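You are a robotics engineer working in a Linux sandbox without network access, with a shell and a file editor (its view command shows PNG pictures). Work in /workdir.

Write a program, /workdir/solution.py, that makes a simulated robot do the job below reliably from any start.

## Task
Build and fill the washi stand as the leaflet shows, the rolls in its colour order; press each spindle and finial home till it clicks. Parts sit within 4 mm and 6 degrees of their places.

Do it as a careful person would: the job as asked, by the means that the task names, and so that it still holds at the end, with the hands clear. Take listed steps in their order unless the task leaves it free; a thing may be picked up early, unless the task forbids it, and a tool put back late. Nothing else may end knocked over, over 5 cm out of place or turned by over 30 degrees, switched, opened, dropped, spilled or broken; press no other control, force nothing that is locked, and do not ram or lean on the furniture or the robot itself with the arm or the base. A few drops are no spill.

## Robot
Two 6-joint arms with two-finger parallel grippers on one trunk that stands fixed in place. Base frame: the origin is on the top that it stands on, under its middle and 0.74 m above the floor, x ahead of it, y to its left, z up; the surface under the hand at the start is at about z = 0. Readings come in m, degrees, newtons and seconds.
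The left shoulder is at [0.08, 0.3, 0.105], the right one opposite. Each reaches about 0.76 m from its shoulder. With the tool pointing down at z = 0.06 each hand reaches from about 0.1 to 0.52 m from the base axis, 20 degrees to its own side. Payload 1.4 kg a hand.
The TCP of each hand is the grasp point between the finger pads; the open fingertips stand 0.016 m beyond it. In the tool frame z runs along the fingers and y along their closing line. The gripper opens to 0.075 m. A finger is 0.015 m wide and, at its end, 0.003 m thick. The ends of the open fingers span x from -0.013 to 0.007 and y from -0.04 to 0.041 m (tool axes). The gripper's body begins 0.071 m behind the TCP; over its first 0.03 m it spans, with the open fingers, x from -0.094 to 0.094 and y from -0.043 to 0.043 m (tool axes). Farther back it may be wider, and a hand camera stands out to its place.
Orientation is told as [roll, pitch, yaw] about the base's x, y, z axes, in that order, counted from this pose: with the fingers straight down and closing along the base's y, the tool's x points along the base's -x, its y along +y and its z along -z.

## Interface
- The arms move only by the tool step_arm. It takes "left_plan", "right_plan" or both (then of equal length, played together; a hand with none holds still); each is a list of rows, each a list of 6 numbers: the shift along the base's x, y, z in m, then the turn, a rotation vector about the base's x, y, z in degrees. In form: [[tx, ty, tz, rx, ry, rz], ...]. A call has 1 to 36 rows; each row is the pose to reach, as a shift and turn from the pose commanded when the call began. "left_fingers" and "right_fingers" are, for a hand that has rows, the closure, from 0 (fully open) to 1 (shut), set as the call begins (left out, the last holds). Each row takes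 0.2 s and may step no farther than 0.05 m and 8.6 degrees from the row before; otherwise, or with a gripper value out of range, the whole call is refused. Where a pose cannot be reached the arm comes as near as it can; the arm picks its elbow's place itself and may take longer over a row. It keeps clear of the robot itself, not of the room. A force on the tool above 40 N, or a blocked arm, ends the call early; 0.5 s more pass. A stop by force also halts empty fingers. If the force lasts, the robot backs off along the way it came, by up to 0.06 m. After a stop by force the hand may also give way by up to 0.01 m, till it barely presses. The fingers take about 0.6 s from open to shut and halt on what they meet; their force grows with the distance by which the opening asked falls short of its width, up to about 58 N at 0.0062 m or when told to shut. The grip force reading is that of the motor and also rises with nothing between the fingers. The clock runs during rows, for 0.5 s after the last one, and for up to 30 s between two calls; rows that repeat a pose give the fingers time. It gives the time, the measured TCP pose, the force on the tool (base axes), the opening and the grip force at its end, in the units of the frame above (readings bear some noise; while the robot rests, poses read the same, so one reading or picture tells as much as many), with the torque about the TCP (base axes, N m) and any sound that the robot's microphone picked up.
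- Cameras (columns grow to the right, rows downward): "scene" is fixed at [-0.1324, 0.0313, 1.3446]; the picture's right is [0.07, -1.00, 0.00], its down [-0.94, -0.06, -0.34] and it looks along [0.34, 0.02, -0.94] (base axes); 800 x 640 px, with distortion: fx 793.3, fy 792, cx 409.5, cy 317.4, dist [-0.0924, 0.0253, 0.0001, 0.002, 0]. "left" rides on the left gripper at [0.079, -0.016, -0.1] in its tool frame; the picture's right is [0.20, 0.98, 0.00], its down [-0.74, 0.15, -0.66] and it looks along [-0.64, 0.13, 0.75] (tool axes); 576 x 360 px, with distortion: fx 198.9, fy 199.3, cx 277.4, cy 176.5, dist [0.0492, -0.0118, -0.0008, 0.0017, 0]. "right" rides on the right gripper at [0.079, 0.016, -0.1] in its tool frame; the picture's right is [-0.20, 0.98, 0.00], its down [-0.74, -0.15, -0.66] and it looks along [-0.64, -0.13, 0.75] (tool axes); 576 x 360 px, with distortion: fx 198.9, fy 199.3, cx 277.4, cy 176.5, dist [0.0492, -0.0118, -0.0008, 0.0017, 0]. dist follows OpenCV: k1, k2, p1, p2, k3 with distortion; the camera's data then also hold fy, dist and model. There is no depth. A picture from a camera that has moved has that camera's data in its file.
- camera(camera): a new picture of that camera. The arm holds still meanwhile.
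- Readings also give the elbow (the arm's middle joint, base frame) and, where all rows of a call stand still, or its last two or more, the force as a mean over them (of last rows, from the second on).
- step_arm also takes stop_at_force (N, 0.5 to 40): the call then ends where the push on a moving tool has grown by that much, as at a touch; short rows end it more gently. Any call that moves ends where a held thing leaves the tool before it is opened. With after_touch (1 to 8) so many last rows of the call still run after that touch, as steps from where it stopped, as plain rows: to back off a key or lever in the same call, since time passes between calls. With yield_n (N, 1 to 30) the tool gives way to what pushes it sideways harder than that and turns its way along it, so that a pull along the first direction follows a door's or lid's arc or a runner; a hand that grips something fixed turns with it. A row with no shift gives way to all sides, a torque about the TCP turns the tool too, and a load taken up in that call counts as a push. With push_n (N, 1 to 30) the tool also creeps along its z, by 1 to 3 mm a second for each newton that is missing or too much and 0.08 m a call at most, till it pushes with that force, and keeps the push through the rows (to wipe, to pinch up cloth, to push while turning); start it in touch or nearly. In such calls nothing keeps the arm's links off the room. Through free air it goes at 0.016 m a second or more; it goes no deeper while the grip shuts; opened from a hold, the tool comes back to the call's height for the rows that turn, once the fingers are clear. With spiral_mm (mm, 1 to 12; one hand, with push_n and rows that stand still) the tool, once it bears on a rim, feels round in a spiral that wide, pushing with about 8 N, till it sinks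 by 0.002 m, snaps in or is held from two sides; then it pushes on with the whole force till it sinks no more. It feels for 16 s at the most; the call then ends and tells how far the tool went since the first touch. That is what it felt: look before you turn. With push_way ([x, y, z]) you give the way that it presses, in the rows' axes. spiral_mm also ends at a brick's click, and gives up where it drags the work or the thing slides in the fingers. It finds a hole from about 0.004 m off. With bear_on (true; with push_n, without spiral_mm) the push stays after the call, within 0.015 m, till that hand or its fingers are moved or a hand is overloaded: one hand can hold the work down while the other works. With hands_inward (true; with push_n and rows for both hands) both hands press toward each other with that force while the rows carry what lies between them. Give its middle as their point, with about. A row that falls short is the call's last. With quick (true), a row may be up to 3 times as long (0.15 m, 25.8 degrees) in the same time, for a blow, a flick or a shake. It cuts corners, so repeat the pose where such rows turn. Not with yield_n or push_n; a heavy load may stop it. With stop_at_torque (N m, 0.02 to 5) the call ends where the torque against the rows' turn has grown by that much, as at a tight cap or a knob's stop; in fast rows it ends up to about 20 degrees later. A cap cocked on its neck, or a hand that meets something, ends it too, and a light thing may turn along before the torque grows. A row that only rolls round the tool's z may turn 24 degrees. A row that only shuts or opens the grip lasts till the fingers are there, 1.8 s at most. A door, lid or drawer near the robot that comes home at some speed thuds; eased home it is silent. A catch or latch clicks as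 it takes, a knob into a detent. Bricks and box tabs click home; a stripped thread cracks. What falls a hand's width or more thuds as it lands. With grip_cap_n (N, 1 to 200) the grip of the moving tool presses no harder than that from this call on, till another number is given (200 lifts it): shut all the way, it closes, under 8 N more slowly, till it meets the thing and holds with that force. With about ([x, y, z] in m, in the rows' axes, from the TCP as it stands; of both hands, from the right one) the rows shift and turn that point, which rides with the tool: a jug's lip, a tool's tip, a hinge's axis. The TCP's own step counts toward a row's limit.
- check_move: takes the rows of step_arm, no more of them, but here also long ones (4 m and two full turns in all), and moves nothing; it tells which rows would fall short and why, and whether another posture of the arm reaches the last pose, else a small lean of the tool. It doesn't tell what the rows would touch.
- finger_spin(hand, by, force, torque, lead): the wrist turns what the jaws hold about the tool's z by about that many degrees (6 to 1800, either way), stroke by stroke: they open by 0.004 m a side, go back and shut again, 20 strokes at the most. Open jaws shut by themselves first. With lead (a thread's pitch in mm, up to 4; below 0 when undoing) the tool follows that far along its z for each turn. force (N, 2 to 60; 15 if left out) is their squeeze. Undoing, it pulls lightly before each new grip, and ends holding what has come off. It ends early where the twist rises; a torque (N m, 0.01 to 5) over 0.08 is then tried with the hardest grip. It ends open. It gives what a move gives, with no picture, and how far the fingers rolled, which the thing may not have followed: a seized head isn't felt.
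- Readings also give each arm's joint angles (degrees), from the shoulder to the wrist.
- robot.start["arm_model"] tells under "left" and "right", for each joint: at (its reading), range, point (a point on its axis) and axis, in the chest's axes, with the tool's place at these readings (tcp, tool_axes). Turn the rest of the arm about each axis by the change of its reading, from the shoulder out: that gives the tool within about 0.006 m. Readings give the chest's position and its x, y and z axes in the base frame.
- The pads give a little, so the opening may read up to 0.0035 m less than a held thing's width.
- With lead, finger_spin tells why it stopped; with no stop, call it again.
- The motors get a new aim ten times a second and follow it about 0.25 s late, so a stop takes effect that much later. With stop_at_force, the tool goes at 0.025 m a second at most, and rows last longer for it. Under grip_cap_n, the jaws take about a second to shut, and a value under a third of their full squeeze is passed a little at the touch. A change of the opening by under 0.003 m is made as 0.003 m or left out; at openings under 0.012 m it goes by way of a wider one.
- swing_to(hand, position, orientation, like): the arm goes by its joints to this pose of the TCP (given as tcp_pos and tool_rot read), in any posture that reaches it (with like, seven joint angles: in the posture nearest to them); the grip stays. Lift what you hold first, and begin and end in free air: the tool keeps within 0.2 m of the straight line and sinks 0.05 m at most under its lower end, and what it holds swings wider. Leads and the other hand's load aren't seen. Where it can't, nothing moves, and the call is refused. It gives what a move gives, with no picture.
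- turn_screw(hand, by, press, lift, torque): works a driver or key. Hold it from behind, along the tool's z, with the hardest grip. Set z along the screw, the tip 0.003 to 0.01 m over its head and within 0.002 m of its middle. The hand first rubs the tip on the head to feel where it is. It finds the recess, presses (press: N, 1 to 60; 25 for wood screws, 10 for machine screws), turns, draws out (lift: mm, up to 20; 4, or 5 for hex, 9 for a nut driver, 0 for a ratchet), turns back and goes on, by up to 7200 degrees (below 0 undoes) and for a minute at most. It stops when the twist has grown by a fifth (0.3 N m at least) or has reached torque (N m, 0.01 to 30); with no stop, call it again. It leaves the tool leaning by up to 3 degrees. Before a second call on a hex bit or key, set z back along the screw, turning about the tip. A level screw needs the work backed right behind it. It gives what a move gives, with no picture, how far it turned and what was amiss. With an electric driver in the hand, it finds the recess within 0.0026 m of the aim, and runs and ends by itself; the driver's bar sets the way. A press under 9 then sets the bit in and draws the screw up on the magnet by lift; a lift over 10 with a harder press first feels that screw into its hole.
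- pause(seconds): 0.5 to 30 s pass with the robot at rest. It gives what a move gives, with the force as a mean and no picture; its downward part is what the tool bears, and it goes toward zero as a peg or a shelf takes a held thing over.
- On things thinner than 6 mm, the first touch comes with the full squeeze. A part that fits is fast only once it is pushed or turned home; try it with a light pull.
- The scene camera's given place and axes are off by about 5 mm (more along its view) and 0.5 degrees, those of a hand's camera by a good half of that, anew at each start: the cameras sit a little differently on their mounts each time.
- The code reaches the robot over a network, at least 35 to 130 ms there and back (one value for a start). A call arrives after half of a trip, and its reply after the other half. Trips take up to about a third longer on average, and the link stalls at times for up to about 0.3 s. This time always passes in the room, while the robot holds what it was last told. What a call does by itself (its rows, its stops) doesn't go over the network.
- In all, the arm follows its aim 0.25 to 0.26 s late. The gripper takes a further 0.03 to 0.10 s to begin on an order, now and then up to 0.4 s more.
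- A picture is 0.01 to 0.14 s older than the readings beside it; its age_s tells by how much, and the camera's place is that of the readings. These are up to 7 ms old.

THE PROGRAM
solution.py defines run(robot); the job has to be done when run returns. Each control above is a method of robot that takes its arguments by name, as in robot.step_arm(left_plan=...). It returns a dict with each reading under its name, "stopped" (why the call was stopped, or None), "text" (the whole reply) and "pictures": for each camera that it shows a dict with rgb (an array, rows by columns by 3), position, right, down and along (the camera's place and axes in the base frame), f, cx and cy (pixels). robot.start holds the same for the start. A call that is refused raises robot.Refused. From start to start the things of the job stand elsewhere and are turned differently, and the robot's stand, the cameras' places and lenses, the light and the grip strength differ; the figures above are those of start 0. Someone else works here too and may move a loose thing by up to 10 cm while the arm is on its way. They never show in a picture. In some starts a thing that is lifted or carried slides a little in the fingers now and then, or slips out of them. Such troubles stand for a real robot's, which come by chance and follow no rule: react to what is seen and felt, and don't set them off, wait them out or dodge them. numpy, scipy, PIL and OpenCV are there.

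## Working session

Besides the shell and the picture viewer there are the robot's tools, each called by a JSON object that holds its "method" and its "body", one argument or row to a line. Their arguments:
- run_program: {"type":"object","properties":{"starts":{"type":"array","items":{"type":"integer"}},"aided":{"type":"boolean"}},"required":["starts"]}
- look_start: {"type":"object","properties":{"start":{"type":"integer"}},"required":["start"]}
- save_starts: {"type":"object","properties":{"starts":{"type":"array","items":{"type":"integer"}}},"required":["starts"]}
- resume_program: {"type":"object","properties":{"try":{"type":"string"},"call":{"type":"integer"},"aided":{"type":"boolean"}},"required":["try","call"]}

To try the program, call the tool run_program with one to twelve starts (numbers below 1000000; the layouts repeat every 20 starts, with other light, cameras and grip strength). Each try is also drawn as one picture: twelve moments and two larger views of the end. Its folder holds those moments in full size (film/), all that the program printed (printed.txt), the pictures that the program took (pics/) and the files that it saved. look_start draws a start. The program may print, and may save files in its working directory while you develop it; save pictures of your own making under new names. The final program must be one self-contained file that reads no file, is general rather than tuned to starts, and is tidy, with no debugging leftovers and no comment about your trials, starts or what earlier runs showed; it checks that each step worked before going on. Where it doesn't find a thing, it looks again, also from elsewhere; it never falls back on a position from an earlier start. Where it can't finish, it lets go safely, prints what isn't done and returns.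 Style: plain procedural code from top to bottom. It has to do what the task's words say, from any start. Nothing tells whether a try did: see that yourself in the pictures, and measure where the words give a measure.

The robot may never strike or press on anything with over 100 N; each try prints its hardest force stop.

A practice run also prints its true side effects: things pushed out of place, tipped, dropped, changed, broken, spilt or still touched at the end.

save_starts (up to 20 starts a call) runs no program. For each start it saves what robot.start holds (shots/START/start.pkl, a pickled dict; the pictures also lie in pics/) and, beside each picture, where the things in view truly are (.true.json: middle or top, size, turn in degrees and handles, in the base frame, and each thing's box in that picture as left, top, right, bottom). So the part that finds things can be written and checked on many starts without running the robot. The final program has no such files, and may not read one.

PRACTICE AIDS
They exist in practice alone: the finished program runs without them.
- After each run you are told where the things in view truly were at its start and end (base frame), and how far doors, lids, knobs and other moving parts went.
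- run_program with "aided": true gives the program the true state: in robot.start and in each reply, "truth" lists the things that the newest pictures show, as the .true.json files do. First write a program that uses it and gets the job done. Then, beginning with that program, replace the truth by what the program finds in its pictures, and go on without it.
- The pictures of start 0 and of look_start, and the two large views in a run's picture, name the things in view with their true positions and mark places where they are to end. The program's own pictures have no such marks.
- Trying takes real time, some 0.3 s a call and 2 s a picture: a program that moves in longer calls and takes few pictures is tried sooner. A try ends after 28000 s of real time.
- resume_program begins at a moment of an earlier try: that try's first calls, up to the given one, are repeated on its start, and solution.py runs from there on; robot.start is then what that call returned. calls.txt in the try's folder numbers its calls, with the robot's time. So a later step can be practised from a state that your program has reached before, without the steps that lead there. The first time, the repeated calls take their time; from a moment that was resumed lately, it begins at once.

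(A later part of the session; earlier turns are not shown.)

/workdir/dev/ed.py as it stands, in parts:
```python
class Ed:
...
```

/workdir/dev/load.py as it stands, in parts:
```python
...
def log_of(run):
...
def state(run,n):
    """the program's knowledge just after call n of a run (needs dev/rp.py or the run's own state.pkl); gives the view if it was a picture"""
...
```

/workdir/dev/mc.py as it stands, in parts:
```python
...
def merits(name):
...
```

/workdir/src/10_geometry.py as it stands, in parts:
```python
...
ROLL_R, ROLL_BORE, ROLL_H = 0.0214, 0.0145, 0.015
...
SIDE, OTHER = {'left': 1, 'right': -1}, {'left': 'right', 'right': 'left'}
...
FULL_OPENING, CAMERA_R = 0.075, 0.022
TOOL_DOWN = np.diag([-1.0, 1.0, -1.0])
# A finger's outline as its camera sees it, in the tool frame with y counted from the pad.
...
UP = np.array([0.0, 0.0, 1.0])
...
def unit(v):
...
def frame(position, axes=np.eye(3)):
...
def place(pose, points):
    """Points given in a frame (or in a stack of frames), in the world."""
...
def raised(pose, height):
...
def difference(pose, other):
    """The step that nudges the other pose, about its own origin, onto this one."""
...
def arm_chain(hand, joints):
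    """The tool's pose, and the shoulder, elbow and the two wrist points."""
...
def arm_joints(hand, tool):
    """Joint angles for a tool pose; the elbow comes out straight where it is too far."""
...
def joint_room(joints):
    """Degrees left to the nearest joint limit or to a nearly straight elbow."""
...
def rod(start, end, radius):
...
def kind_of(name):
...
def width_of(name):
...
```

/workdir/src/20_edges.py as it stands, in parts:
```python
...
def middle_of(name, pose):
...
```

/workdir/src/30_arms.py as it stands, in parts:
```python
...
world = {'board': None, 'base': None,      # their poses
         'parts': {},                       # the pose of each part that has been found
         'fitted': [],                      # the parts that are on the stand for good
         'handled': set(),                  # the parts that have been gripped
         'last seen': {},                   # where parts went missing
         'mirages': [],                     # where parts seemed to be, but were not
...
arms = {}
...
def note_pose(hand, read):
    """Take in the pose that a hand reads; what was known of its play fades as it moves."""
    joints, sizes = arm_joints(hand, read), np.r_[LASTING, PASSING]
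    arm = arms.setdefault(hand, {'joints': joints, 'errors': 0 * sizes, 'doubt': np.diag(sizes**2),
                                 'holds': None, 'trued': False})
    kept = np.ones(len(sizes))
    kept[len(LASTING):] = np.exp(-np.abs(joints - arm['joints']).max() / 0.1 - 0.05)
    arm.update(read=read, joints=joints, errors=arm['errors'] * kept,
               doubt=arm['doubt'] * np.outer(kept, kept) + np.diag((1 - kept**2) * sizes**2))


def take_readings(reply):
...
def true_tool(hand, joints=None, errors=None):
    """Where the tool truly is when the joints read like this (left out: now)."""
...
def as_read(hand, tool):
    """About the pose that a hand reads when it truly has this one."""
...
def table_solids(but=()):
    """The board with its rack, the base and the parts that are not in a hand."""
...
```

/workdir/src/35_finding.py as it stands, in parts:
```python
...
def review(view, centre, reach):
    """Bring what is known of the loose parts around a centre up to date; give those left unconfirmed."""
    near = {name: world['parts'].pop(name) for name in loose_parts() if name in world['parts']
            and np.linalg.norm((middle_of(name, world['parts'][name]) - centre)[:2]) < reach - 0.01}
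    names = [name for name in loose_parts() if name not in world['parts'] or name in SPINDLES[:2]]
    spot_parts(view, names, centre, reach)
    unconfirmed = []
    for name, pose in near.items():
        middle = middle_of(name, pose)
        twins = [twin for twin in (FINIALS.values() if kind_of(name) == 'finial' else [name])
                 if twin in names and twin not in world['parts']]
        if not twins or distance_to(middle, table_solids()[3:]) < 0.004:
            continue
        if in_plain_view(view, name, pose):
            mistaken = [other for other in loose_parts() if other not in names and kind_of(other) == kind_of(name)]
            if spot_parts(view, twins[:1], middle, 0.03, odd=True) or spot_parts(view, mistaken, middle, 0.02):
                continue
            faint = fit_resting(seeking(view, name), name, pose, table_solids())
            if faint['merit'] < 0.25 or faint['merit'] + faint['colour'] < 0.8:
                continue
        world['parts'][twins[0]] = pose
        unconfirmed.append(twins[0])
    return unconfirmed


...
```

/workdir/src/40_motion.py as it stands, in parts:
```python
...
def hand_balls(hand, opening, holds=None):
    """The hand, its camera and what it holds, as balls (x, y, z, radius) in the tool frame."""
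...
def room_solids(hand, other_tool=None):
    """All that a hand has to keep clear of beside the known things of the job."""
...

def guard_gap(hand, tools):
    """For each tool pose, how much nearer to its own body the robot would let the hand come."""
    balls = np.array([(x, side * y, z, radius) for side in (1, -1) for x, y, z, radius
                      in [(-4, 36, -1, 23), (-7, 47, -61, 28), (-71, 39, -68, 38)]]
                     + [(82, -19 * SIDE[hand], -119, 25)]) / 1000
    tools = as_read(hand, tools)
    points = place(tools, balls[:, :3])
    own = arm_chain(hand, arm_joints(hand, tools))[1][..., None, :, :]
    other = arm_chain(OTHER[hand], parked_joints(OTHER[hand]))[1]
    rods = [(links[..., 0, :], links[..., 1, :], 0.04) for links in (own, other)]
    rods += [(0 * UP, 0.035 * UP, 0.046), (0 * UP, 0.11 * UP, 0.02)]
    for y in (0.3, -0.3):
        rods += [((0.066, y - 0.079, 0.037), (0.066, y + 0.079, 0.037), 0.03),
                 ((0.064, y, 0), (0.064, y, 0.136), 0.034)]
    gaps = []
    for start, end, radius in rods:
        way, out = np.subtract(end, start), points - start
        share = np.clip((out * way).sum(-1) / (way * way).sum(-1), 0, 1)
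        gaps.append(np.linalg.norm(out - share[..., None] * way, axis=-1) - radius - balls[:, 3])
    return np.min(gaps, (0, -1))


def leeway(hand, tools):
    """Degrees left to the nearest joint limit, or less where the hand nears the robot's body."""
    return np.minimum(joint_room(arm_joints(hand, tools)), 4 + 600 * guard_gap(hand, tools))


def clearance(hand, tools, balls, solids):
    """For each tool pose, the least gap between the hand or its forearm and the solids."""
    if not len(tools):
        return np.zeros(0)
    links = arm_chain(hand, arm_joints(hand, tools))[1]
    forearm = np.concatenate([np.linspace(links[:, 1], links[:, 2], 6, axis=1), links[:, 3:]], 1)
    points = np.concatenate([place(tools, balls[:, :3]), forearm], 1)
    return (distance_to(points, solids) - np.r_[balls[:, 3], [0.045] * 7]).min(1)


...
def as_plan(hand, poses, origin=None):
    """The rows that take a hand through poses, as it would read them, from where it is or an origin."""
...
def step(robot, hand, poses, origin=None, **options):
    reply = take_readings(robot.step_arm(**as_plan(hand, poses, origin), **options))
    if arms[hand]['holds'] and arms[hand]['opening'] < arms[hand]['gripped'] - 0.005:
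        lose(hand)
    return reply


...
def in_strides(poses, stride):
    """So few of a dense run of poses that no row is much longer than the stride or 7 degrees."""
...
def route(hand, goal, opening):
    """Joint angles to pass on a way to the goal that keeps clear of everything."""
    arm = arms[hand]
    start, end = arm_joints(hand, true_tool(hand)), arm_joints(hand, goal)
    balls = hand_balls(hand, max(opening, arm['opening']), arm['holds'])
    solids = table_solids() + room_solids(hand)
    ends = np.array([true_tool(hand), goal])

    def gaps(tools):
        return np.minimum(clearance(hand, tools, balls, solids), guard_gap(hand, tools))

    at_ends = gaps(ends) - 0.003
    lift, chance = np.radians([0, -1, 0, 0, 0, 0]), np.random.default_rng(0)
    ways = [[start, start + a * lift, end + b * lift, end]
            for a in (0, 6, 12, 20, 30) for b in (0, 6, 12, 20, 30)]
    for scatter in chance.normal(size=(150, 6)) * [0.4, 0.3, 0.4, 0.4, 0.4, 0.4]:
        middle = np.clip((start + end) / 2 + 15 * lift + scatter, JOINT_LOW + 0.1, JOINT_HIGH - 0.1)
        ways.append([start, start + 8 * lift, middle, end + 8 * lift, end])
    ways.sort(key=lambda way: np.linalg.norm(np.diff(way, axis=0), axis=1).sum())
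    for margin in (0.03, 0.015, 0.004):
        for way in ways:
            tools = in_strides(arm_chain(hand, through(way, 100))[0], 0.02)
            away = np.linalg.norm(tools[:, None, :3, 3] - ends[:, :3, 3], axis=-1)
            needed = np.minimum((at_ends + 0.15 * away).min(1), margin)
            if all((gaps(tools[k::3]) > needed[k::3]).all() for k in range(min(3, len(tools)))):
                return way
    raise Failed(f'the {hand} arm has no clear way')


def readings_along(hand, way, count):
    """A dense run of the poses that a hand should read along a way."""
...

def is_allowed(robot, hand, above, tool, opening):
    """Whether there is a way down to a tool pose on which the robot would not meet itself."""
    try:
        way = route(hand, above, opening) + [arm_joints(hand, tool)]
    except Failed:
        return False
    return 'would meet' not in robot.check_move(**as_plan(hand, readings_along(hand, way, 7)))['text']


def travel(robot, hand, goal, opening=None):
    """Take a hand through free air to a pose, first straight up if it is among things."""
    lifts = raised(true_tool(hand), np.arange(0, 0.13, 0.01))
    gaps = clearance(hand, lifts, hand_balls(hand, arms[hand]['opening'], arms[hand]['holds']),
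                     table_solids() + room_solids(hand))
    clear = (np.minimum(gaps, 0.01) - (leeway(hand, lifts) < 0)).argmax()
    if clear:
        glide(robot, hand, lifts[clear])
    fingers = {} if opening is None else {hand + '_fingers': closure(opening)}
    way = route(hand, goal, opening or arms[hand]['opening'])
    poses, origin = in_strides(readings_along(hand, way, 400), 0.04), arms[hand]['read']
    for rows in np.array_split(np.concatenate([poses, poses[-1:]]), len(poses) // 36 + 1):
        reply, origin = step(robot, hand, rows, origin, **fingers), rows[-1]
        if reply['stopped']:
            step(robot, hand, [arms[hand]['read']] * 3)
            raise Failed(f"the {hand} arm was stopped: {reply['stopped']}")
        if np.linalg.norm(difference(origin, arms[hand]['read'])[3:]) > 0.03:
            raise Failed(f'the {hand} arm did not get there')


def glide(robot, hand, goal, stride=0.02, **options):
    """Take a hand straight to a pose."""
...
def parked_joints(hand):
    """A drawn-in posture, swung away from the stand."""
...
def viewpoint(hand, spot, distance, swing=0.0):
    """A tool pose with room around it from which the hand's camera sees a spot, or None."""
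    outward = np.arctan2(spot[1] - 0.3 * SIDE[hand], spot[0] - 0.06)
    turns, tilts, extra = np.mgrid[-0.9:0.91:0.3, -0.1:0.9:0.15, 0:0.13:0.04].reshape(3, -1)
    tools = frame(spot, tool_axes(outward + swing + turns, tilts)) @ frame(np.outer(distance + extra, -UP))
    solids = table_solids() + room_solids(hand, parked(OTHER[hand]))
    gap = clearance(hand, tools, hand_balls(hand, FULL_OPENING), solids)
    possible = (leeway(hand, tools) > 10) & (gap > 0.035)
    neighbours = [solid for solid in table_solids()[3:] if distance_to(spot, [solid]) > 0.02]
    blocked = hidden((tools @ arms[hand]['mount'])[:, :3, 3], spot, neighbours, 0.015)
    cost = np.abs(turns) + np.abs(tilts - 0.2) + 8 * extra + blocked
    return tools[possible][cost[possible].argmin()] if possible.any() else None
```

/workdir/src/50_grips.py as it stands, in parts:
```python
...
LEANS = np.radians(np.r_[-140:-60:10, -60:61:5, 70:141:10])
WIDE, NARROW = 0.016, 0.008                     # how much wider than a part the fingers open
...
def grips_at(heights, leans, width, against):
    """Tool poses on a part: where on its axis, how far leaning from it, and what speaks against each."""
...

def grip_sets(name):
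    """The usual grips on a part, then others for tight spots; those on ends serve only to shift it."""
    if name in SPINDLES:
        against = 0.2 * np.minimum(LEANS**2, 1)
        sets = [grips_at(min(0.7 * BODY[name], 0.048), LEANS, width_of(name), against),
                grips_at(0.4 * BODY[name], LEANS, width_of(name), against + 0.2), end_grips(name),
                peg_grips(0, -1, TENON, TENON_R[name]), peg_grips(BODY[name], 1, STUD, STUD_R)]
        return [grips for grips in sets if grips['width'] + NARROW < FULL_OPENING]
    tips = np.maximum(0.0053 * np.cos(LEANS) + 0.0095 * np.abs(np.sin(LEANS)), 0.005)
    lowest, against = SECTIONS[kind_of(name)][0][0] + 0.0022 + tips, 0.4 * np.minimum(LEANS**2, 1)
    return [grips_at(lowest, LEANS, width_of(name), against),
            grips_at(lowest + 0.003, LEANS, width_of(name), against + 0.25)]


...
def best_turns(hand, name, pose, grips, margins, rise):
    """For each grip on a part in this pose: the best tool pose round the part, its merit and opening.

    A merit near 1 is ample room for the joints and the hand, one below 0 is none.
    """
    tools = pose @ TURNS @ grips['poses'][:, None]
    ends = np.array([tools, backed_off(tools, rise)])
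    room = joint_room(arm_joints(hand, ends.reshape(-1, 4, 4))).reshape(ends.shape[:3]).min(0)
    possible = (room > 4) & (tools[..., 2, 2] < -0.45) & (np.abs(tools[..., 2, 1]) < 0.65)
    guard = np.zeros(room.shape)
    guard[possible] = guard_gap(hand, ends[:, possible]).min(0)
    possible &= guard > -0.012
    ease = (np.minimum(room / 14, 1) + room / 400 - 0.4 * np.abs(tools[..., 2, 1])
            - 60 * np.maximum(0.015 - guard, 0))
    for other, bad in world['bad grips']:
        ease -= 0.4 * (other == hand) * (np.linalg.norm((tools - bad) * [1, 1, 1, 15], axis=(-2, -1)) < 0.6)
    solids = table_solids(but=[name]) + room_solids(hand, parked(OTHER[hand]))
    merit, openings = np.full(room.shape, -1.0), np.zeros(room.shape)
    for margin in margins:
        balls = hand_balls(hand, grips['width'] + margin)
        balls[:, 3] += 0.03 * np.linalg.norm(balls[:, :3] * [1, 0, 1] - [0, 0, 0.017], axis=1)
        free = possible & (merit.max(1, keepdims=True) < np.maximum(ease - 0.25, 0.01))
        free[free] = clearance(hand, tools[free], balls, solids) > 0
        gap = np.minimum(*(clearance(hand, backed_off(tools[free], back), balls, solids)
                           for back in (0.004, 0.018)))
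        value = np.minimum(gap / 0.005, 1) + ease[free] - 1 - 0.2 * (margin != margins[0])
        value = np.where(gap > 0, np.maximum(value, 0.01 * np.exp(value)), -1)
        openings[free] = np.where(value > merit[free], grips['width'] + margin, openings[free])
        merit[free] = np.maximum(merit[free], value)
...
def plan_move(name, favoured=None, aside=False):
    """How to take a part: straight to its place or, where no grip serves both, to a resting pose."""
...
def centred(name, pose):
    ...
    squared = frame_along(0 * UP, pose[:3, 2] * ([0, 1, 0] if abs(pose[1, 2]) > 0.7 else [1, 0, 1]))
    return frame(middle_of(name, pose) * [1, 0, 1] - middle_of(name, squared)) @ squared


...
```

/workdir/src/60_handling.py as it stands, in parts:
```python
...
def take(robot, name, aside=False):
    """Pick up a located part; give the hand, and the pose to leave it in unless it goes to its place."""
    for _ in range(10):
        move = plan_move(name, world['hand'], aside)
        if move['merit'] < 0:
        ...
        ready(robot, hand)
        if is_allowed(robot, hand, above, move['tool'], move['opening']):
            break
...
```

```bash
cd /workdir; export OMP_NUM_THREADS=1 OPENBLAS_NUM_THREADS=1; cat > /tmp/g0.py <<'E'
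exec(open('dev/load.py').read())
import re,collections
D=[d+(0.075,) for d in pickle.load(open('runs/012_start0/probe.pkl','rb'))]+pickle.load(open('runs/021_start56/probe.pkl','rb'))
C=collections.Counter(); free=[]; edge=[]
for h,H,T,n,t,reads,o in D:
    if 'every row' in t: C['ok',o]+=1; free.append((h,T,o,reads)); continue
    m=re.findall(r'row (\d+): ([^;]*); short by ([\d.]+) m and ([\d.]+)',t)
    if not m: C[t[:60]]+=1; continue
    row,why,sm,sd=m[0]; C[(int(row)==n,why,o)]+=1
    if int(row)==n and 'meet' in why and 0.001<float(sm)<0.115 and float(sd)<1.5:
        edge.append((h,frame(unit(H[:3,3]-T[:3,3])*float(sm))@T,o,reads,why,unit(H[:3,3]-T[:3,3])))
if __name__=='__main__':
    for k in sorted(C,key=str): print(k,C[k])
    print(len(free),len(edge))
    print([d[4] for d in D if 'meet' in d[4]][-3:])
E
python3 /tmp/g0.py
```

```text
('ok', 0.0) 394
('ok', 0.035) 351
('ok', 0.059) 322
('ok', 0.075) 1464
(False, "the arm would meet the robot's body", 0.0) 37
(False, "the arm would meet the robot's body", 0.035) 60
(False, "the arm would meet the robot's body", 0.059) 55
(False, "the arm would meet the robot's body", 0.075) 140
(False, 'joint 4 at its end (1 is at the shoulder)', 0.0) 39
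(False, 'joint 4 at its end (1 is at the shoulder)', 0.035) 34
(False, 'joint 4 at its end (1 is at the shoulder)', 0.059) 36
(False, 'joint 4 at its end (1 is at the shoulder)', 0.075) 47
(False, 'joint 4, 6 at its end (1 is at the shoulder)', 0.0) 5
(False, 'joint 4, 6 at its end (1 is at the shoulder)', 0.035) 12
(False, 'joint 4, 6 at its end (1 is at the shoulder)', 0.059) 9
(False, 'joint 4, 6 at its end (1 is at the shoulder)', 0.075) 13
(False, 'joint 6 at its end (1 is at the shoulder)', 0.0) 53
(False, 'joint 6 at its end (1 is at the shoulder)', 0.035) 61
(False, 'joint 6 at its end (1 is at the shoulder)', 0.059) 48
(False, 'joint 6 at its end (1 is at the shoulder)', 0.075) 127
(False, 'the arm would meet the other arm', 0.0) 20
(False, 'the arm would meet the other arm', 0.035) 14
(False, 'the arm would meet the other arm', 0.059) 17
(False, 'the arm would meet the other arm', 0.075) 27
(True, "the arm would meet the robot's body", 0.0) 336
(True, "the arm would meet the robot's body", 0.035) 348
(True, "the arm would meet the robot's body", 0.059) 388
(True, "the arm would meet the robot's body", 0.075) 1048
(True, 'the arm would meet the other arm', 0.0) 16
(True, 'the arm would meet the other arm', 0.035) 20
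(True, 'the arm would meet the other arm', 0.059) 25
(True, 'the arm would meet the other arm', 0.075) 38
2531 2175
["left hand would fall short: row 12 (row 12: the arm would meet the robot's body; short by 0.028 m and 0.0 degrees; no clear posture reaches the last pose from here; it does with the tool turned by [-13.0, 6.0, 4.0] degrees about the base axes)", "right hand would fall short: row 12 (row 12: the arm would meet the robot's body; short by 0.049 m and 0.0 degrees; no clear posture reaches the last pose from here)", 'left hand would fall short: row 12 (row 12: the arm would meet the other arm; short by 0.081 m and 0.0 degrees; no clear posture reaches the last pose from here; it does with the tool turned by [-26.0, 15.0, -3.0] degrees about the base axes)']
```

```bash
cd /workdir; export OMP_NUM_THREADS=1 OPENBLAS_NUM_THREADS=1; cat > /tmp/g1.py <<'E'
__name__='x'
exec(open('/tmp/g0.py').read())
from scipy.optimize import least_squares
def prep(L):
    h=np.array([SIDE[x[0]] for x in L]); T=np.array([x[1] for x in L]); o=np.array([x[2] for x in L])
    own=np.array([arm_chain(x[0],arm_joints(x[0],x[1]))[1] for x in L])
    oth=np.array([arm_chain(OTHER[x[0]],arm_joints(OTHER[x[0]],x[3][OTHER[x[0]]]))[1] for x in L])
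    return h,T,o,own,oth
E_,F_=prep(edge),prep(free)
def seg(P,a,b):
    w=b-a; out=P-a; s=np.clip((out*w).sum(-1)/(w*w).sum(-1),0,1); return np.linalg.norm(out-s[...,None]*w,axis=-1)
names='x0 y0 z0 r0 x1 y1 z1 r1 x2 y2 z2 r2 cx cy cz cr px py pz pr up m1z m1r m2z m2r fx fy fz fr gx gz gr m3x m3z m3r wr k1 k2'.split()
p0=np.array([-4,-1.5,-1,23, -7,9.5,-61,28, -71,1.5,-68,38, 82,19,-119,25, -44,20,-100,40, 40, 35,46,110,20, 66,79,37,30, 64,136,34, -100,700,15,30,1000,1000.])
def gaps(p,X,full=False):
    h,T,o,own,oth=X; q=dict(zip(names,p/1000)); n=len(h); one=np.ones(n)
    B=[];R=[]
    for i in range(3):
        k=1 if i==0 else q[f'k{i}']
        for s in (1,-1): B.append(np.c_[q[f'x{i}']*one,s*(q[f'y{i}']+0.0375+k*(o/2-0.0375)),q[f'z{i}']*one]); R.append(q[f'r{i}'])
    B.append(np.c_[q['cx']*one,-q['cy']*h,q['cz']*one]); R.append(q['cr'])
    for s in (1,-1): B.append(np.c_[q['px']*one,s*q['py']*one,q['pz']*one]); R.append(q['pr'])
    B=np.stack(B,1); P=np.einsum('nij,nbj->nbi',T[:,:3,:3],B)+T[:,None,:3,3]
    P=np.concatenate([P,own[:,2:]],1); R=np.array(R+[q['wr']]*2)
    rods=[(own[:,None,0],own[:,None,1],q['up']),(oth[:,None,0],oth[:,None,1],q['up']),(0*UP,q['m1z']*UP,q['m1r']),(0*UP,q['m2z']*UP,q['m2r']),(0*UP,np.array([q['m3x'],0,q['m3z']]),q['m3r'])]
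    for y in (0.3,-0.3):
        rods+=[(np.array((q['fx'],y-q['fy'],q['fz'])),np.array((q['fx'],y+q['fy'],q['fz'])),q['fr']),(np.array((q['gx'],y,0)),np.array((q['gx'],y,q['gz'])),q['gr'])]
    G=np.stack([seg(P,a,b)-r-R for a,b,r in rods],1)
    if full: return G
    return G.min((1,2))
def res(p): return np.r_[gaps(p,E_)*1000,np.minimum(gaps(p,F_)*1000,0),(p-p0)*0.01]
if True:
    g=gaps(p0,E_)*1000
    for o in (0,0.035,0.059,0.075): print(o,np.percentile(g[E_[2]==o],[2,10,50,90,98]))
    r=least_squares(res,p0,loss='soft_l1',f_scale=1.5,diff_step=1e-4,max_nfev=60); p=r.x
    r=least_squares(res,p,loss='cauchy',f_scale=2,diff_step=1e-4,max_nfev=60); p=r.x
    print(dict(zip(names,p.round(0))))
    g=gaps(p,E_)*1000; f=gaps(p,F_)*1000
    for o in (0,0.035,0.059,0.075): print(o,np.percentile(g[E_[2]==o],[2,10,50,90,95,98]),(f[F_[2]==o]<-3).mean())
    G=gaps(p,E_,True); k=G.reshape(len(g),-1).argmin(1); rod_,ball=np.unravel_index(k,G.shape[1:])
    for a in range(G.shape[1]):
        print(a,[(b,int(((rod_==a)&(ball==b)).sum()),int((g[(rod_==a)&(ball==b)]>5).sum())) for b in range(G.shape[2]) if ((rod_==a)&(ball==b)).any()])
    pickle.dump(p,open('/tmp/gp.pkl','wb'))
E
time python3 /tmp/g1.py
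```

```text
0 [-11.62  -8.5   -1.52   8.95  32.78]
0.035 [-11.86  -7.66  -0.98   4.39  25.79]
0.059 [-11.61  -8.64  -1.17   4.38  17.24]
0.075 [-10.64  -6.76  -0.13   4.94  12.26]
{'x0': np.float64(-3.0), 'y0': np.float64(-0.0), 'z0': np.float64(-1.0), 'r0': np.float64(8.0), 'x1': np.float64(-7.0), 'y1': np.float64(10.0), 'z1': np.float64(-61.0), 'r1': np.float64(14.0), 'x2': np.float64(-75.0), 'y2': np.float64(3.0), 'z2': np.float64(-66.0), 'r2': np.float64(21.0), 'cx': np.float64(81.0), 'cy': np.float64(20.0), 'cz': np.float64(-121.0), 'cr': np.float64(12.0), 'px': np.float64(-23.0), 'py': np.float64(34.0), 'pz': np.float64(-89.0), 'pr': np.float64(10.0), 'up': np.float64(53.0), 'm1z': np.float64(24.0), 'm1r': np.float64(61.0), 'm2z': np.float64(88.0), 'm2r': np.float64(37.0), 'fx': np.float64(64.0), 'fy': np.float64(78.0), 'fz': np.float64(38.0), 'fr': np.float64(44.0), 'gx': np.float64(69.0), 'gz': np.float64(143.0), 'gr': np.float64(42.0), 'm3x': np.float64(-108.0), 'm3z': np.float64(699.0), 'm3r': np.float64(26.0), 'wr': np.float64(25.0), 'k1': np.float64(992.0), 'k2': np.float64(916.0)}
0 [-10.24  -6.29  -0.07   9.81  16.76  32.91] 0.030456852791878174
0.035 [-10.13  -5.49   0.18   6.08   9.92  25.65] 0.042735042735042736
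0.059 [-10.16  -6.69  -0.21   5.8    8.68  19.34] 0.031055900621118012
0.075 [-8.42 -4.77  0.86  6.36  8.36 14.04] 0.012978142076502733
0 [(0, 53, 2), (1, 42, 3), (2, 143, 7), (3, 144, 1), (4, 65, 10), (5, 69, 10), (6, 531, 56), (7, 17, 3), (8, 17, 5), (10, 2, 2)]
1 [(0, 1, 1), (1, 3, 1), (2, 9, 2), (3, 8, 5), (4, 34, 12), (5, 21, 9), (6, 2, 1), (7, 2, 2), (8, 2, 2), (9, 2, 2), (10, 1, 1)]
2 [(0, 30, 5), (1, 43, 5), (4, 7, 2), (5, 3, 1), (6, 11, 1)]
3 [(0, 12, 2), (1, 17, 3), (2, 16, 4), (3, 15, 1), (4, 27, 3), (5, 21, 5), (6, 38, 7), (8, 2, 2)]
4 [(1, 1, 1), (2, 9, 3), (3, 16, 2), (4, 38, 17), (5, 25, 11), (6, 85, 17), (7, 2, 0), (8, 5, 0), (9, 12, 3), (10, 4, 0)]
5 [(0, 118, 17), (1, 64, 9), (2, 5, 1), (3, 3, 3), (4, 11, 3), (5, 15, 2), (6, 8, 3), (8, 1, 1)]
6 [(2, 2, 0), (3, 1, 0), (4, 1, 0), (6, 27, 0), (7, 1, 0), (8, 1, 0)]
7 [(0, 92, 11), (1, 121, 22), (2, 4, 0), (3, 8, 3), (4, 11, 5), (5, 21, 5), (6, 17, 6)]
8 [(1, 1, 0), (3, 1, 0), (5, 1, 0), (6, 32, 3), (7, 1, 0)]
real	1m8.130s
user	1m7.381s
sys	0m0.111s
```

```bash
cd /workdir; export OMP_NUM_THREADS=1 OPENBLAS_NUM_THREADS=1; cat > /tmp/g2.py <<'E'
exec(open('dev/load.py').read())
L=log_of('017_start56')
for n in range(360,394):
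    name,kw,r=L[n]
    t=r['text']
    print(n,name,{k:(len(v) if isinstance(v,list) else v) for k,v in kw.items()},r.get('stopped'),[k for k in r if k not in L[300][2] and k not in L[0][2]], ' | '.join(l for l in t.split('\n') if 'meet' in l or 'short' in l)[:260])
print(L[388][2]['text'])
E
python3 /tmp/g2.py; grep -l "meet" runs/01[67]*/trace.txt
```

```text
360 camera {'camera': 'right'} None ['taken'] 
361 check_move {'right_plan': 35} None ['every row is in reach'] 
362 step_arm {'right_plan': 15, 'right_fingers': 0.21599999999999997} None [] 
363 camera {'camera': 'right'} None ['taken'] 
364 step_arm {'right_plan': 3} None ['right hand out of reach, approached as far as the arm can'] right hand out of reach, approached as far as the arm can: row 1 (row 1: the arm would meet the robot's body; short by 0.01 m and 0.0 degrees)
365 step_arm {'right_plan': 3} None ['right hand out of reach, approached as far as the arm can'] right hand out of reach, approached as far as the arm can: row 1 (row 1: the arm would meet the robot's body; short by 0.013 m and 0.0 degrees)
366 step_arm {'right_plan': 3} None ['right hand out of reach, approached as far as the arm can'] right hand out of reach, approached as far as the arm can: row 1 (row 1: the arm would meet the robot's body; short by 0.012 m and 0.0 degrees)
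367 step_arm {'right_plan': 3} None ['right hand out of reach, approached as far as the arm can'] right hand out of reach, approached as far as the arm can: row 1 (row 1: the arm would meet the robot's body; short by 0.012 m and 0.0 degrees)
368 step_arm {'right_plan': 3} None ['right hand out of reach, approached as far as the arm can'] right hand out of reach, approached as far as the arm can: row 1 (row 1: the arm would meet the robot's body; short by 0.012 m and 0.0 degrees)
369 step_arm {'right_plan': 3} None ['right hand out of reach, approached as far as the arm can'] right hand out of reach, approached as far as the arm can: row 1 (row 1: the arm would meet the robot's body; short by 0.012 m and 0.0 degrees)
370 step_arm {'right_plan': 4} None ['right hand out of reach, approached as far as the arm can'] right hand out of reach, approached as far as the arm can: row 1 (row 1: the arm would meet the robot's body; short by 0.013 m and 0.0 degrees)
371 step_arm {'right_plan': 4} None ['right hand out of reach, approached as far as the arm can'] right hand out of reach, approached as far as the arm can: row 1 (row 1: the arm would meet the robot's body; short by 0.013 m and 0.0 degrees)
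372 step_arm {'right_plan': 15, 'right_fingers': 0.0} None [] 
373 camera {'camera': 'right'} None ['taken'] 
374 check_move {'right_plan': 28} None ['right hand would fall short'] right hand would fall short: row 27, 28 (row 27: the arm would meet the robot's body; short by 0.005 m and 0.0 degrees; no clear posture reaches the last pose from here; it does with the tool turned by [-11.0, 10.0, -2.0] degrees about the base axes)
375 check_move {'right_plan': 35} None ['right hand would fall short'] right hand would fall short: row 28, 29, 30, 31, 32, 33, 34, 35 (row 28: the arm would meet the robot's body; short by 0.003 m and 1.0 degrees; another posture of the arm reaches the last pose)
376 step_arm {'right_plan': 24} None [] 
377 check_move {'left_plan': 28} None ['every row is in reach'] 
378 step_arm {'left_plan': 24, 'left_fingers': 0.21599999999999997} None ["left joints allow a turn about the tool's z of"] 
379 camera {'camera': 'left'} None ['taken'] 
380 step_arm {'left_plan': 3} None ['left hand out of reach, approached as far as the arm can', "left joints allow a turn about the tool's z of"] left hand out of reach, approached as far as the arm can: row 1 (row 1: the arm would meet the robot's body; short by 0.007 m and 1.0 degrees)
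381 step_arm {'left_plan': 3} None ['left hand out of reach, approached as far as the arm can', "left joints allow a turn about the tool's z of"] left hand out of reach, approached as far as the arm can: row 1 (row 1: the arm would meet the robot's body; short by 0.015 m and 2.0 degrees)
382 step_arm {'left_plan': 3} None ['left hand out of reach, approached as far as the arm can', "left joints allow a turn about the tool's z of"] left hand out of reach, approached as far as the arm can: row 1 (row 1: the arm would meet the robot's body; short by 0.016 m and 2.0 degrees)
383 step_arm {'left_plan': 3} None ['left hand out of reach, approached as far as the arm can', "left joints allow a turn about the tool's z of"] left hand out of reach, approached as far as the arm can: row 1 (row 1: the arm would meet the robot's body; short by 0.015 m and 2.0 degrees)
384 step_arm {'left_plan': 3} None ['left hand out of reach, approached as far as the arm can', "left joints allow a turn about the tool's z of"] left hand out of reach, approached as far as the arm can: row 1 (row 1: the arm would meet the robot's body; short by 0.016 m and 2.0 degrees)
385 step_arm {'left_plan': 3} None ['left hand out of reach, approached as far as the arm can', "left joints allow a turn about the tool's z of"] left hand out of reach, approached as far as the arm can: row 1 (row 1: the arm would meet the robot's body; short by 0.016 m and 2.0 degrees)
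386 step_arm {'left_plan': 4} None ['left hand out of reach, approached as far as the arm can', "left joints allow a turn about the tool's z of"] left hand out of reach, approached as far as the arm can: row 1 (row 1: the arm would meet the robot's body; short by 0.008 m and 1.0 degrees)
387 step_arm {'left_plan': 4} None ['left hand out of reach, approached as far as the arm can', "left joints allow a turn about the tool's z of"] left hand out of reach, approached as far as the arm can: row 1 (row 1: the arm would meet the robot's body; short by 0.012 m and 0.0 degrees)
388 step_arm {'left_plan': 24} None ['left hand out of reach, approached as far as the arm can', "left joints allow a turn about the tool's z of"] left hand out of reach, approached as far as the arm can: row 1 (row 1: the arm would meet the robot's body; short by 0.04 m and 5.0 degrees)
389 step_arm {'left_plan': 24} None ['left hand out of reach, approached as far as the arm can', "left joints allow a turn about the tool's z of"] left hand out of reach, approached as far as the arm can: row 1 (row 1: the arm would meet the robot's body; short by 0.04 m and 5.0 degrees)
390 step_arm {'left_plan': 24} None ['left hand out of reach, approached as far as the arm can', "left joints allow a turn about the tool's z of"] left hand out of reach, approached as far as the arm can: row 1 (row 1: the arm would meet the robot's body; short by 0.04 m and 5.0 degrees)
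391 step_arm {'left_plan': 24} None ['left hand out of reach, approached as far as the arm can', "left joints allow a turn about the tool's z of"] left hand out of reach, approached as far as the arm can: row 1 (row 1: the arm would meet the robot's body; short by 0.041 m and 5.0 degrees)
392 step_arm {'left_plan': 24} None ['left hand out of reach, approached as far as the arm can', "left joints allow a turn about the tool's z of"] left hand out of reach, approached as far as the arm can: row 1 (row 1: the arm would meet the robot's body; short by 0.039 m and 5.0 degrees)
393 step_arm {'left_plan': 24} None ['left hand out of reach, approached as far as the arm can', "left joints allow a turn about the tool's z of"] left hand out of reach, approached as far as the arm can: row 1 (row 1: the arm would meet the robot's body; short by 0.04 m and 5.0 degrees)
t: 598.4
left_tcp_pos: [0.0504, -0.1554, 0.0652]
left_tool_rot: [-3.5, -44.2, -117.8]
left_wrist_force: [-1.1, 8.9, 9.5]
left_ft_torque: [-0.23, -0.25, 0.21]
left_width: 0.0586
left_grasp_force: 0.1
left_joint angles: [84.3, 18.6, 0.0, 104.0, 20.1, 64.2, -26.1]
left_elbow: [0.07, 0.1959, 0.3552]
left hand out of reach, approached as far as the arm can: row 1 (row 1: the arm would meet the robot's body; short by 0.04 m and 5.0 degrees)
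right_tcp_pos: [0.221, -0.4028, 0.1624]
right_tool_rot: [0.3, -19.6, -33.0]
right_wrist_force: [-0.7, 0.5, -0.8]
right_ft_torque: [0.02, -0.01, -0.02]
right_width: 0.0749
right_grasp_force: 0.0
right_joint angles: [-32.9, -25.3, 0.0, 115.3, 70.4, 89.7, 0.1]
right_elbow: [-0.018, -0.2501, 0.3441]
left joints allow a turn about the tool's z of: [0.0, -80.0]
chest position: [-0.0001, 0.0003, 0.105]
chest axes: [[1.0, 0.0, 0.0], [0.0, 1.0, 0.0], [0.0, 0.0, 1.0]]
runs/016_start16/trace.txt
runs/017_start56/trace.txt
```

```bash
cd /workdir; cp -r src dev/bak/src_017; cat dev/ed.py; cat > /tmp/e5.py <<'E'
exec(open('/workdir/dev/ed.py').read())
e=Ed('40_motion')
s=open('/workdir/src/40_motion.py').read()
a=s.index('def guard_gap'); b=s.index('def clearance')
new='''def guard_gap(hand, tools, opening):
    """For each tool pose, how much nearer to its own body the robot would let the hand come."""
    balls = np.array([(x, side * (y + 500 * opening), z, radius) for side in (1, -1)
                      for x, y, z, radius in [(-3, 0, -1, 8), (-7, 10, -61, 14), (-75, 4, -66, 21)]]
                     + [(81, -20 * SIDE[hand], -121, 12)]) / 1000
    tools = as_read(hand, tools)
    points = place(tools, balls[:, :3])
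    own = arm_chain(hand, arm_joints(hand, tools))[1][..., None, :, :]
    other = arm_chain(OTHER[hand], parked_joints(OTHER[hand]))[1]
    rods = [(links[..., 0, :], links[..., 1, :], 0.053) for links in (own, other)]
    rods += [(0 * UP, 0.024 * UP, 0.061), (0 * UP, 0.088 * UP, 0.037), (0 * UP, MAST_TOP, 0.028)]
    for y in (0.3, -0.3):
        rods += [((0.064, y - 0.078, 0.038), (0.064, y + 0.078, 0.038), 0.044),
                 ((0.069, y, 0), (0.069, y, 0.143), 0.042)]
    gaps = []
    for start, end, radius in rods:
        way, out = np.subtract(end, start), points - start
        share = np.clip((out * way).sum(-1) / (way * way).sum(-1), 0, 1)
        gaps.append(np.linalg.norm(out - share[..., None] * way, axis=-1) - radius - balls[:, 3])
    return np.min(gaps, (0, -1))


def leeway(hand, tools, opening):
    """Degrees left to the nearest joint limit, or less where the hand nears the robot's body."""
    return np.minimum(joint_room(arm_joints(hand, tools)), 4 + 600 * guard_gap(hand, tools, opening))


'''
s=s[:a]+new+s[b:]
s=s.replace('''    balls = hand_balls(hand, max(opening, arm['opening']), arm['holds'])
    solids = table_solids() + room_solids(hand)
''','''    opening = max(opening, arm['opening'])
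    balls, solids = hand_balls(hand, opening, arm['holds']), table_solids() + room_solids(hand)
''').replace("guard_gap(hand, tools))\n\n    at_ends","guard_gap(hand, tools, opening))\n\n    at_ends")
s=s.replace("(leeway(hand, tools) > 10)","(leeway(hand, tools, FULL_OPENING) > 10)")
s=s.replace('''    reply = take_readings(robot.step_arm(**as_plan(hand, poses, origin), **options))
''','''    reply = take_readings(robot.step_arm(**as_plan(hand, poses, origin), **options))
    arms[hand]['hemmed in'] = 'would meet' in reply['text']
''')
a=s.index('def is_allowed'); b=s.index('    fingers = {} if opening is None')
new='''def is_free(robot, hand, poses):
    """Whether the robot would let a hand pass through these poses without meeting itself."""
    return 'would meet' not in robot.check_move(**as_plan(hand, poses))['text']


def is_allowed(robot, hand, above, tool, opening, spare):
    """Whether there is a way down to a tool pose, with so much to spare toward the robot's body."""
    try:
        poses = in_strides(readings_along(hand, route(hand, above, opening), 100), 0.02)
    except Failed:
        return False
    around = frame(spare * np.array([(1, 0, 0), (0, 1, 0), (-1, 0, 0), (0, -1, 0), (1, 0, 0)]))
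    return is_free(robot, hand, [*poses[np.linspace(0, len(poses) - 1, 24).round().astype(int)],
                                 *around @ as_read(hand, above), *around @ as_read(hand, tool)])


def back_away(robot, hand):
    """Take a hand that has come too near the robot's body a little way off, where it is let."""
    arm = arms[hand]
    shifts = frame(0.025 * unit(np.array([(x, y, z) for x in (-1, 0, 1) for y in (-1, 0, 1)
                                          for z in (0.1, 1)])))
    tools = shifts @ true_tool(hand)
    gaps = clearance(hand, tools, hand_balls(hand, arm['opening'], arm['holds']),
                     table_solids() + room_solids(hand))
    for k in np.argsort(-5 * np.minimum(gaps, 0.003) - guard_gap(hand, tools, arm['opening'])):
        if is_free(robot, hand, [shifts[k] @ arm['read']]):
            step(robot, hand, [shifts[k] @ arm['read']] * 2)
            return


def travel(robot, hand, goal, opening=None):
    """Take a hand through free air to a pose, first straight up if it is among things."""
    arm = arms[hand]
    if arm['hemmed in']:
        back_away(robot, hand)
    lifts = raised(true_tool(hand), np.arange(0, 0.13, 0.01))
    gaps = clearance(hand, lifts, hand_balls(hand, arm['opening'], arm['holds']),
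                     table_solids() + room_solids(hand))
    clear = (np.minimum(gaps, 0.01) - (leeway(hand, lifts, arm['opening']) < 0)).argmax()
    if clear:
        glide(robot, hand, lifts[clear])
'''
s=s[:a]+new+s[b:]
s=s.replace("way = route(hand, goal, opening or arms[hand]['opening'])","way = route(hand, goal, opening or arm['opening'])")
s=s.replace("0.04), arms[hand]['read']\n","0.04), arm['read']\n").replace("step(robot, hand, [arms[hand]['read']] * 3)","step(robot, hand, [arm['read']] * 3)").replace("difference(origin, arms[hand]['read'])[3:]) > 0.03","difference(origin, arm['read'])[3:]) > 0.03")
open('/workdir/src/40_motion.py','w').write(s)
E
python3 /tmp/e5.py; grep -n "leeway\|guard_gap\|0.7\])" src/*.py
```

```text
class Ed:
    def __init__(s,p): s.p='/workdir/src/'+p; s.s=open(s.p).read()
    def rep(s,a,b):
        assert s.s.count(a)==1,(s.s.count(a),a); s.s=s.s.replace(a,b); s.save(); return s
    def cut(s,a,b,new=''):
        i=s.s.index(a); j=s.s.index(b,i+1) if b else len(s.s); s.s=s.s[:i]+new+s.s[j:]; s.save(); return s
    def save(s): open(s.p,'w').write(s.s)
src/30_arms.py:119:                   rod(0 * UP, 0.09 * UP, 0.04), rod(0 * UP, np.array([-0.1, 0, 0.7]), 0.03)]
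src/40_motion.py:46:def guard_gap(hand, tools):
src/40_motion.py:68:def leeway(hand, tools):
src/40_motion.py:70:    return np.minimum(joint_room(arm_joints(hand, tools)), 4 + 600 * guard_gap(hand, tools))
src/40_motion.py:138:        return np.minimum(clearance(hand, tools, balls, solids), guard_gap(hand, tools))
src/40_motion.py:178:    clear = (np.minimum(gaps, 0.01) - (leeway(hand, lifts) < 0)).argmax()
src/40_motion.py:239:    possible = (leeway(hand, tools) > 10) & (gap > 0.035)
src/50_grips.py:65:    guard[possible] = guard_gap(hand, ends[:, possible]).min(0)
src/60_handling.py:224:        room = leeway(hand, tools) * (gap > 0.001)Traceback (most recent call last):
  File "/tmp/e5.py", line 2, in <module>
    e=Ed('40_motion')
  File "<string>", line 2, in __init__
FileNotFoundError: [Errno 2] No such file or directory: '/workdir/src/40_motion'
```

```bash
cd /workdir; export OMP_NUM_THREADS=1 OPENBLAS_NUM_THREADS=1; sed -i "s/^e=Ed('40_motion')//" /tmp/e5.py; cat >> /tmp/e5.py <<'E'
Ed('10_geometry.py').rep("TOOL_DOWN = np.diag","MAST_TOP = np.array([-0.105, 0, 0.7])\nTOOL_DOWN = np.diag")
e=Ed('30_arms.py'); e.rep("rod(0 * UP, np.array([-0.1, 0, 0.7]), 0.03)","rod(0 * UP, MAST_TOP, 0.03)").rep("'holds': None, 'trued': False}","'holds': None, 'trued': False, 'hemmed in': False}")
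e=Ed('50_grips.py')
e.rep('''    guard = np.zeros(room.shape)
    guard[possible] = guard_gap(hand, ends[:, possible]).min(0)
    possible &= guard > -0.012
    ease = (np.minimum(room / 14, 1) + room / 400 - 0.4 * np.abs(tools[..., 2, 1])
            - 60 * np.maximum(0.015 - guard, 0))
''','''    ease = np.minimum(room / 14, 1) + room / 400 - 0.4 * np.abs(tools[..., 2, 1])
''')
e.rep('''        free = possible & (merit.max(1, keepdims=True) < np.maximum(ease - 0.25, 0.01))
        free[free] = clearance(hand, tools[free], balls, solids) > 0
''','''        free = possible & (merit.max(1, keepdims=True) < np.maximum(ease - 0.25, 0.01))
        guard = np.zeros(room.shape)
        guard[free] = guard_gap(hand, ends[:, free], grips['width'] + margin).min(0)
        free &= guard > -0.008
        free[free] = clearance(hand, tools[free], balls, solids) > 0
''')
e.rep('''        value = np.minimum(gap / 0.005, 1) + ease[free] - 1 - 0.2 * (margin != margins[0])
''','''        value = (np.minimum(gap / 0.005, 1) + ease[free] - 1 - 0.2 * (margin != margins[0])
                 - 60 * np.maximum(0.015 - guard[free], 0))
''')
e.rep('''def grip_sets(name):
    """The usual grips on a part, then others for tight spots; those on ends serve only to shift it."""
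''','''def wall_grips():
    """Grips on a roll's wall, with one finger in its bore."""
    leans, width = LEANS[np.abs(LEANS) < 0.7], ROLL_R - ROLL_BORE + 0.002
    poses = grips_at(0.003, leans, width, 0)['poses']
    return {'poses': np.vstack([frame([0, side * (ROLL_R - width / 2), 0]) @ poses for side in (1, -1)]),
            'width': width, 'against': 0.55 + 0.4 * np.tile(leans, 2)**2}


def grip_sets(name):
    """The usual grips on a part, then others for tight spots; the narrow ones serve only to shift it."""
''')
e.rep('''    return [grips_at(lowest, LEANS, width_of(name), against),
            grips_at(lowest + 0.003, LEANS, width_of(name), against + 0.25)]
''','''    sets = [grips_at(lowest, LEANS, width_of(name), against),
            grips_at(lowest + 0.003, LEANS, width_of(name), against + 0.25)]
    return sets + [wall_grips()] * (kind_of(name) == 'roll')
''')
e.rep('''    return frame(middle_of(name, pose) * [1, 0, 1] - middle_of(name, squared)) @ squared
''','''    middle = middle_of(name, pose)
    by_wall = kind_of(name) == 'roll' and abs(middle[1]) > 0.012
    return frame(middle * [1, by_wall, 1] - middle_of(name, squared)) @ squared
''')
e=Ed('60_handling.py')
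e.rep("room = leeway(hand, tools) * (gap > 0.001)","room = leeway(hand, tools, arms[hand]['opening'] + WIDE) * (gap > 0.001)")
e.rep("    for _ in range(10):\n        move = plan_move","    for spare in np.linspace(0.006, 0.001, 10):\n        move = plan_move")
e.rep("move['tool'], move['opening']):","move['tool'], move['opening'], spare):")
E
python3 /tmp/e5.py; cat > /tmp/g3.py <<'E'
exec(open('/workdir/dev/mc.py').read())
state('017_start56',360)
for a in arms.values(): a['hemmed in']=False
world['bad grips']=[]
print(world['parts']['black'][:3,3]); t=time.time(); print(merits('black'),time.time()-t)
t=time.time(); m=plan_move('black'); print(m,time.time()-t)
print(guard_gap(m['hand'],m['tool'],m['opening']),np.degrees(arm_joints(m['hand'],m['tool'])))
E
python3 /tmp/g3.py
```

```text
[ 0.02 -0.17  0.01]
[0.56 0.23 0.5 ] 1.7226097583770752
{'hand': 'right', 'merit': np.float64(0.5585379699157601), 'tool': array([[ 0.84, -0.5 ,  0.22,  0.02],
       [-0.48, -0.87, -0.13, -0.17],
       [ 0.26, -0.  , -0.97,  0.02],
       [ 0.  ,  0.  ,  0.  ,  1.  ]]), 'rest': None, 'opening': np.float64(0.0588), 'width': 0.0428} 1.010228157043457
0.007850897182436964 [123.28  -4.35 137.86  59.97  -6.68 -25.86]
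```

```bash
cd /workdir; export OMP_NUM_THREADS=1 OPENBLAS_NUM_THREADS=1; cat > /tmp/g4.py <<'E'
exec(open('/workdir/dev/mc.py').read())
L=log_of('017_start56')
src=open('src/40_motion.py').read(); a=src.index('def guard_gap'); b=src.index('def leeway')
exec(src[a:b].replace('def guard_gap','def gg').replace('tools = as_read(hand, tools)','').replace('return np.min(gaps, (0, -1))','return np.array(gaps)'))
for n,h in [(362,'right'),(364,'right'),(367,'right'),(378,'left'),(380,'left'),(386,'left'),(388,'left')]:
    state('017_start56',n); a=arms[h]; G=gg(h,a['read'],a['opening'])*1000
    k=np.unravel_index(G.argmin(),G.shape)
    print(n,h,a['read'][:3,3]*1000,true_tool(h)[:3,3]*1000,np.degrees(a['joints']),G.min().round(1),k,G.min(1), L[n+1][1].get(h+'_plan',[[0]])[0][:3])
    print('   links',(arm_chain(h,a['joints'])[1]*1000).round().tolist())
E
python3 /tmp/g4.py
```

```text
362 right [  28.5 -167.2   66.1] [  21.27 -168.59   67.16] [120.63 -10.74 131.3   70.25  -6.51 -29.78] 15.0 (np.int64(7), np.int64(0)) [ 22.1  326.91  53.34  46.2   47.75 275.47 345.31  15.03  53.09] [0]
   links [[50.0, -283.0, 105.0], [75.0, -325.0, 364.0], [-48.0, -117.0, 291.0], [-41.0, -129.0, 219.0]]
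364 right [  28.4 -166.9   64.2] [  22.85 -169.77   64.06] [120.68 -10.57 131.63  69.72  -6.58 -29.73] 14.4 (np.int64(7), np.int64(0)) [ 21.71 327.16  52.01  45.61  47.61 274.91 345.16  14.44  52.14] [0.0002487675250320426, -0.001778521197531302, -0.012040733111950606]
   links [[50.0, -283.0, 105.0], [75.0, -324.0, 365.0], [-48.0, -117.0, 290.0], [-41.0, -129.0, 217.0]]
367 right [  28.7 -166.5   64.2] [  22.9  -169.15   64.25] [120.69 -10.63 131.66  69.64  -6.75 -29.73] 14.3 (np.int64(7), np.int64(0)) [ 21.8  327.    51.97  45.49  47.47 274.79 345.01  14.33  52.12] [0.0002263600220102878, -0.0021024370030385264, -0.012135643292355835]
   links [[50.0, -283.0, 105.0], [75.0, -325.0, 364.0], [-48.0, -118.0, 290.0], [-41.0, -129.0, 217.0]]
378 left [  50.9 -155.1   67.3] [  28.63 -166.56   73.4 ] [-84.68  18.26 103.73  20.62 -24.25  25.1 ] 9.1 (np.int64(7), np.int64(0)) [225.89  40.58  57.02  57.21  75.29 198.51 269.53   9.13  58.64] [0]
   links [[62.0, 280.0, 105.0], [70.0, 198.0, 356.0], [92.0, -41.0, 277.0], [96.0, -86.0, 218.0]]
380 left [  50.9 -155.6   66.1] [  29.   -164.27   68.82] [-84.66  18.51 103.65  20.58 -24.45  25.6 ] 7.9 (np.int64(7), np.int64(0)) [226.86  40.03  57.26  58.24  75.63 199.22 270.52   7.95  57.8 ] [-0.0008966449240969815, -0.0015493092989137813, -0.0155401601962602]
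   links [[62.0, 280.0, 105.0], [70.0, 197.0, 355.0], [92.0, -42.0, 276.0], [96.0, -86.0, 217.0]]
386 left [  50.3 -155.4   65.1] [  28.37 -165.04   69.08] [-84.36  18.57 104.05  20.04 -25.62  26.03] 7.2 (np.int64(7), np.int64(0)) [227.99  40.67  57.11  59.48  75.32 199.18 270.97   7.15  58.07] [0.0, 0.0, 0.013333333333333336]
   links [[62.0, 280.0, 105.0], [70.0, 196.0, 355.0], [94.0, -41.0, 274.0], [98.0, -86.0, 215.0]]
388 left [  50.4 -155.4   65.2] [  28.47 -165.2    69.4 ] [-84.29  18.56 104.08  19.99 -25.79  26.08] 7.2 (np.int64(7), np.int64(0)) [228.12  40.8   57.3   59.79  75.38 199.23 271.05   7.18  58.16] [8.482218895471128e-05, -0.0021263990130603594, 0.03979285781952281]
   links [[62.0, 280.0, 105.0], [70.0, 196.0, 355.0], [94.0, -41.0, 274.0], [99.0, -86.0, 215.0]]
```

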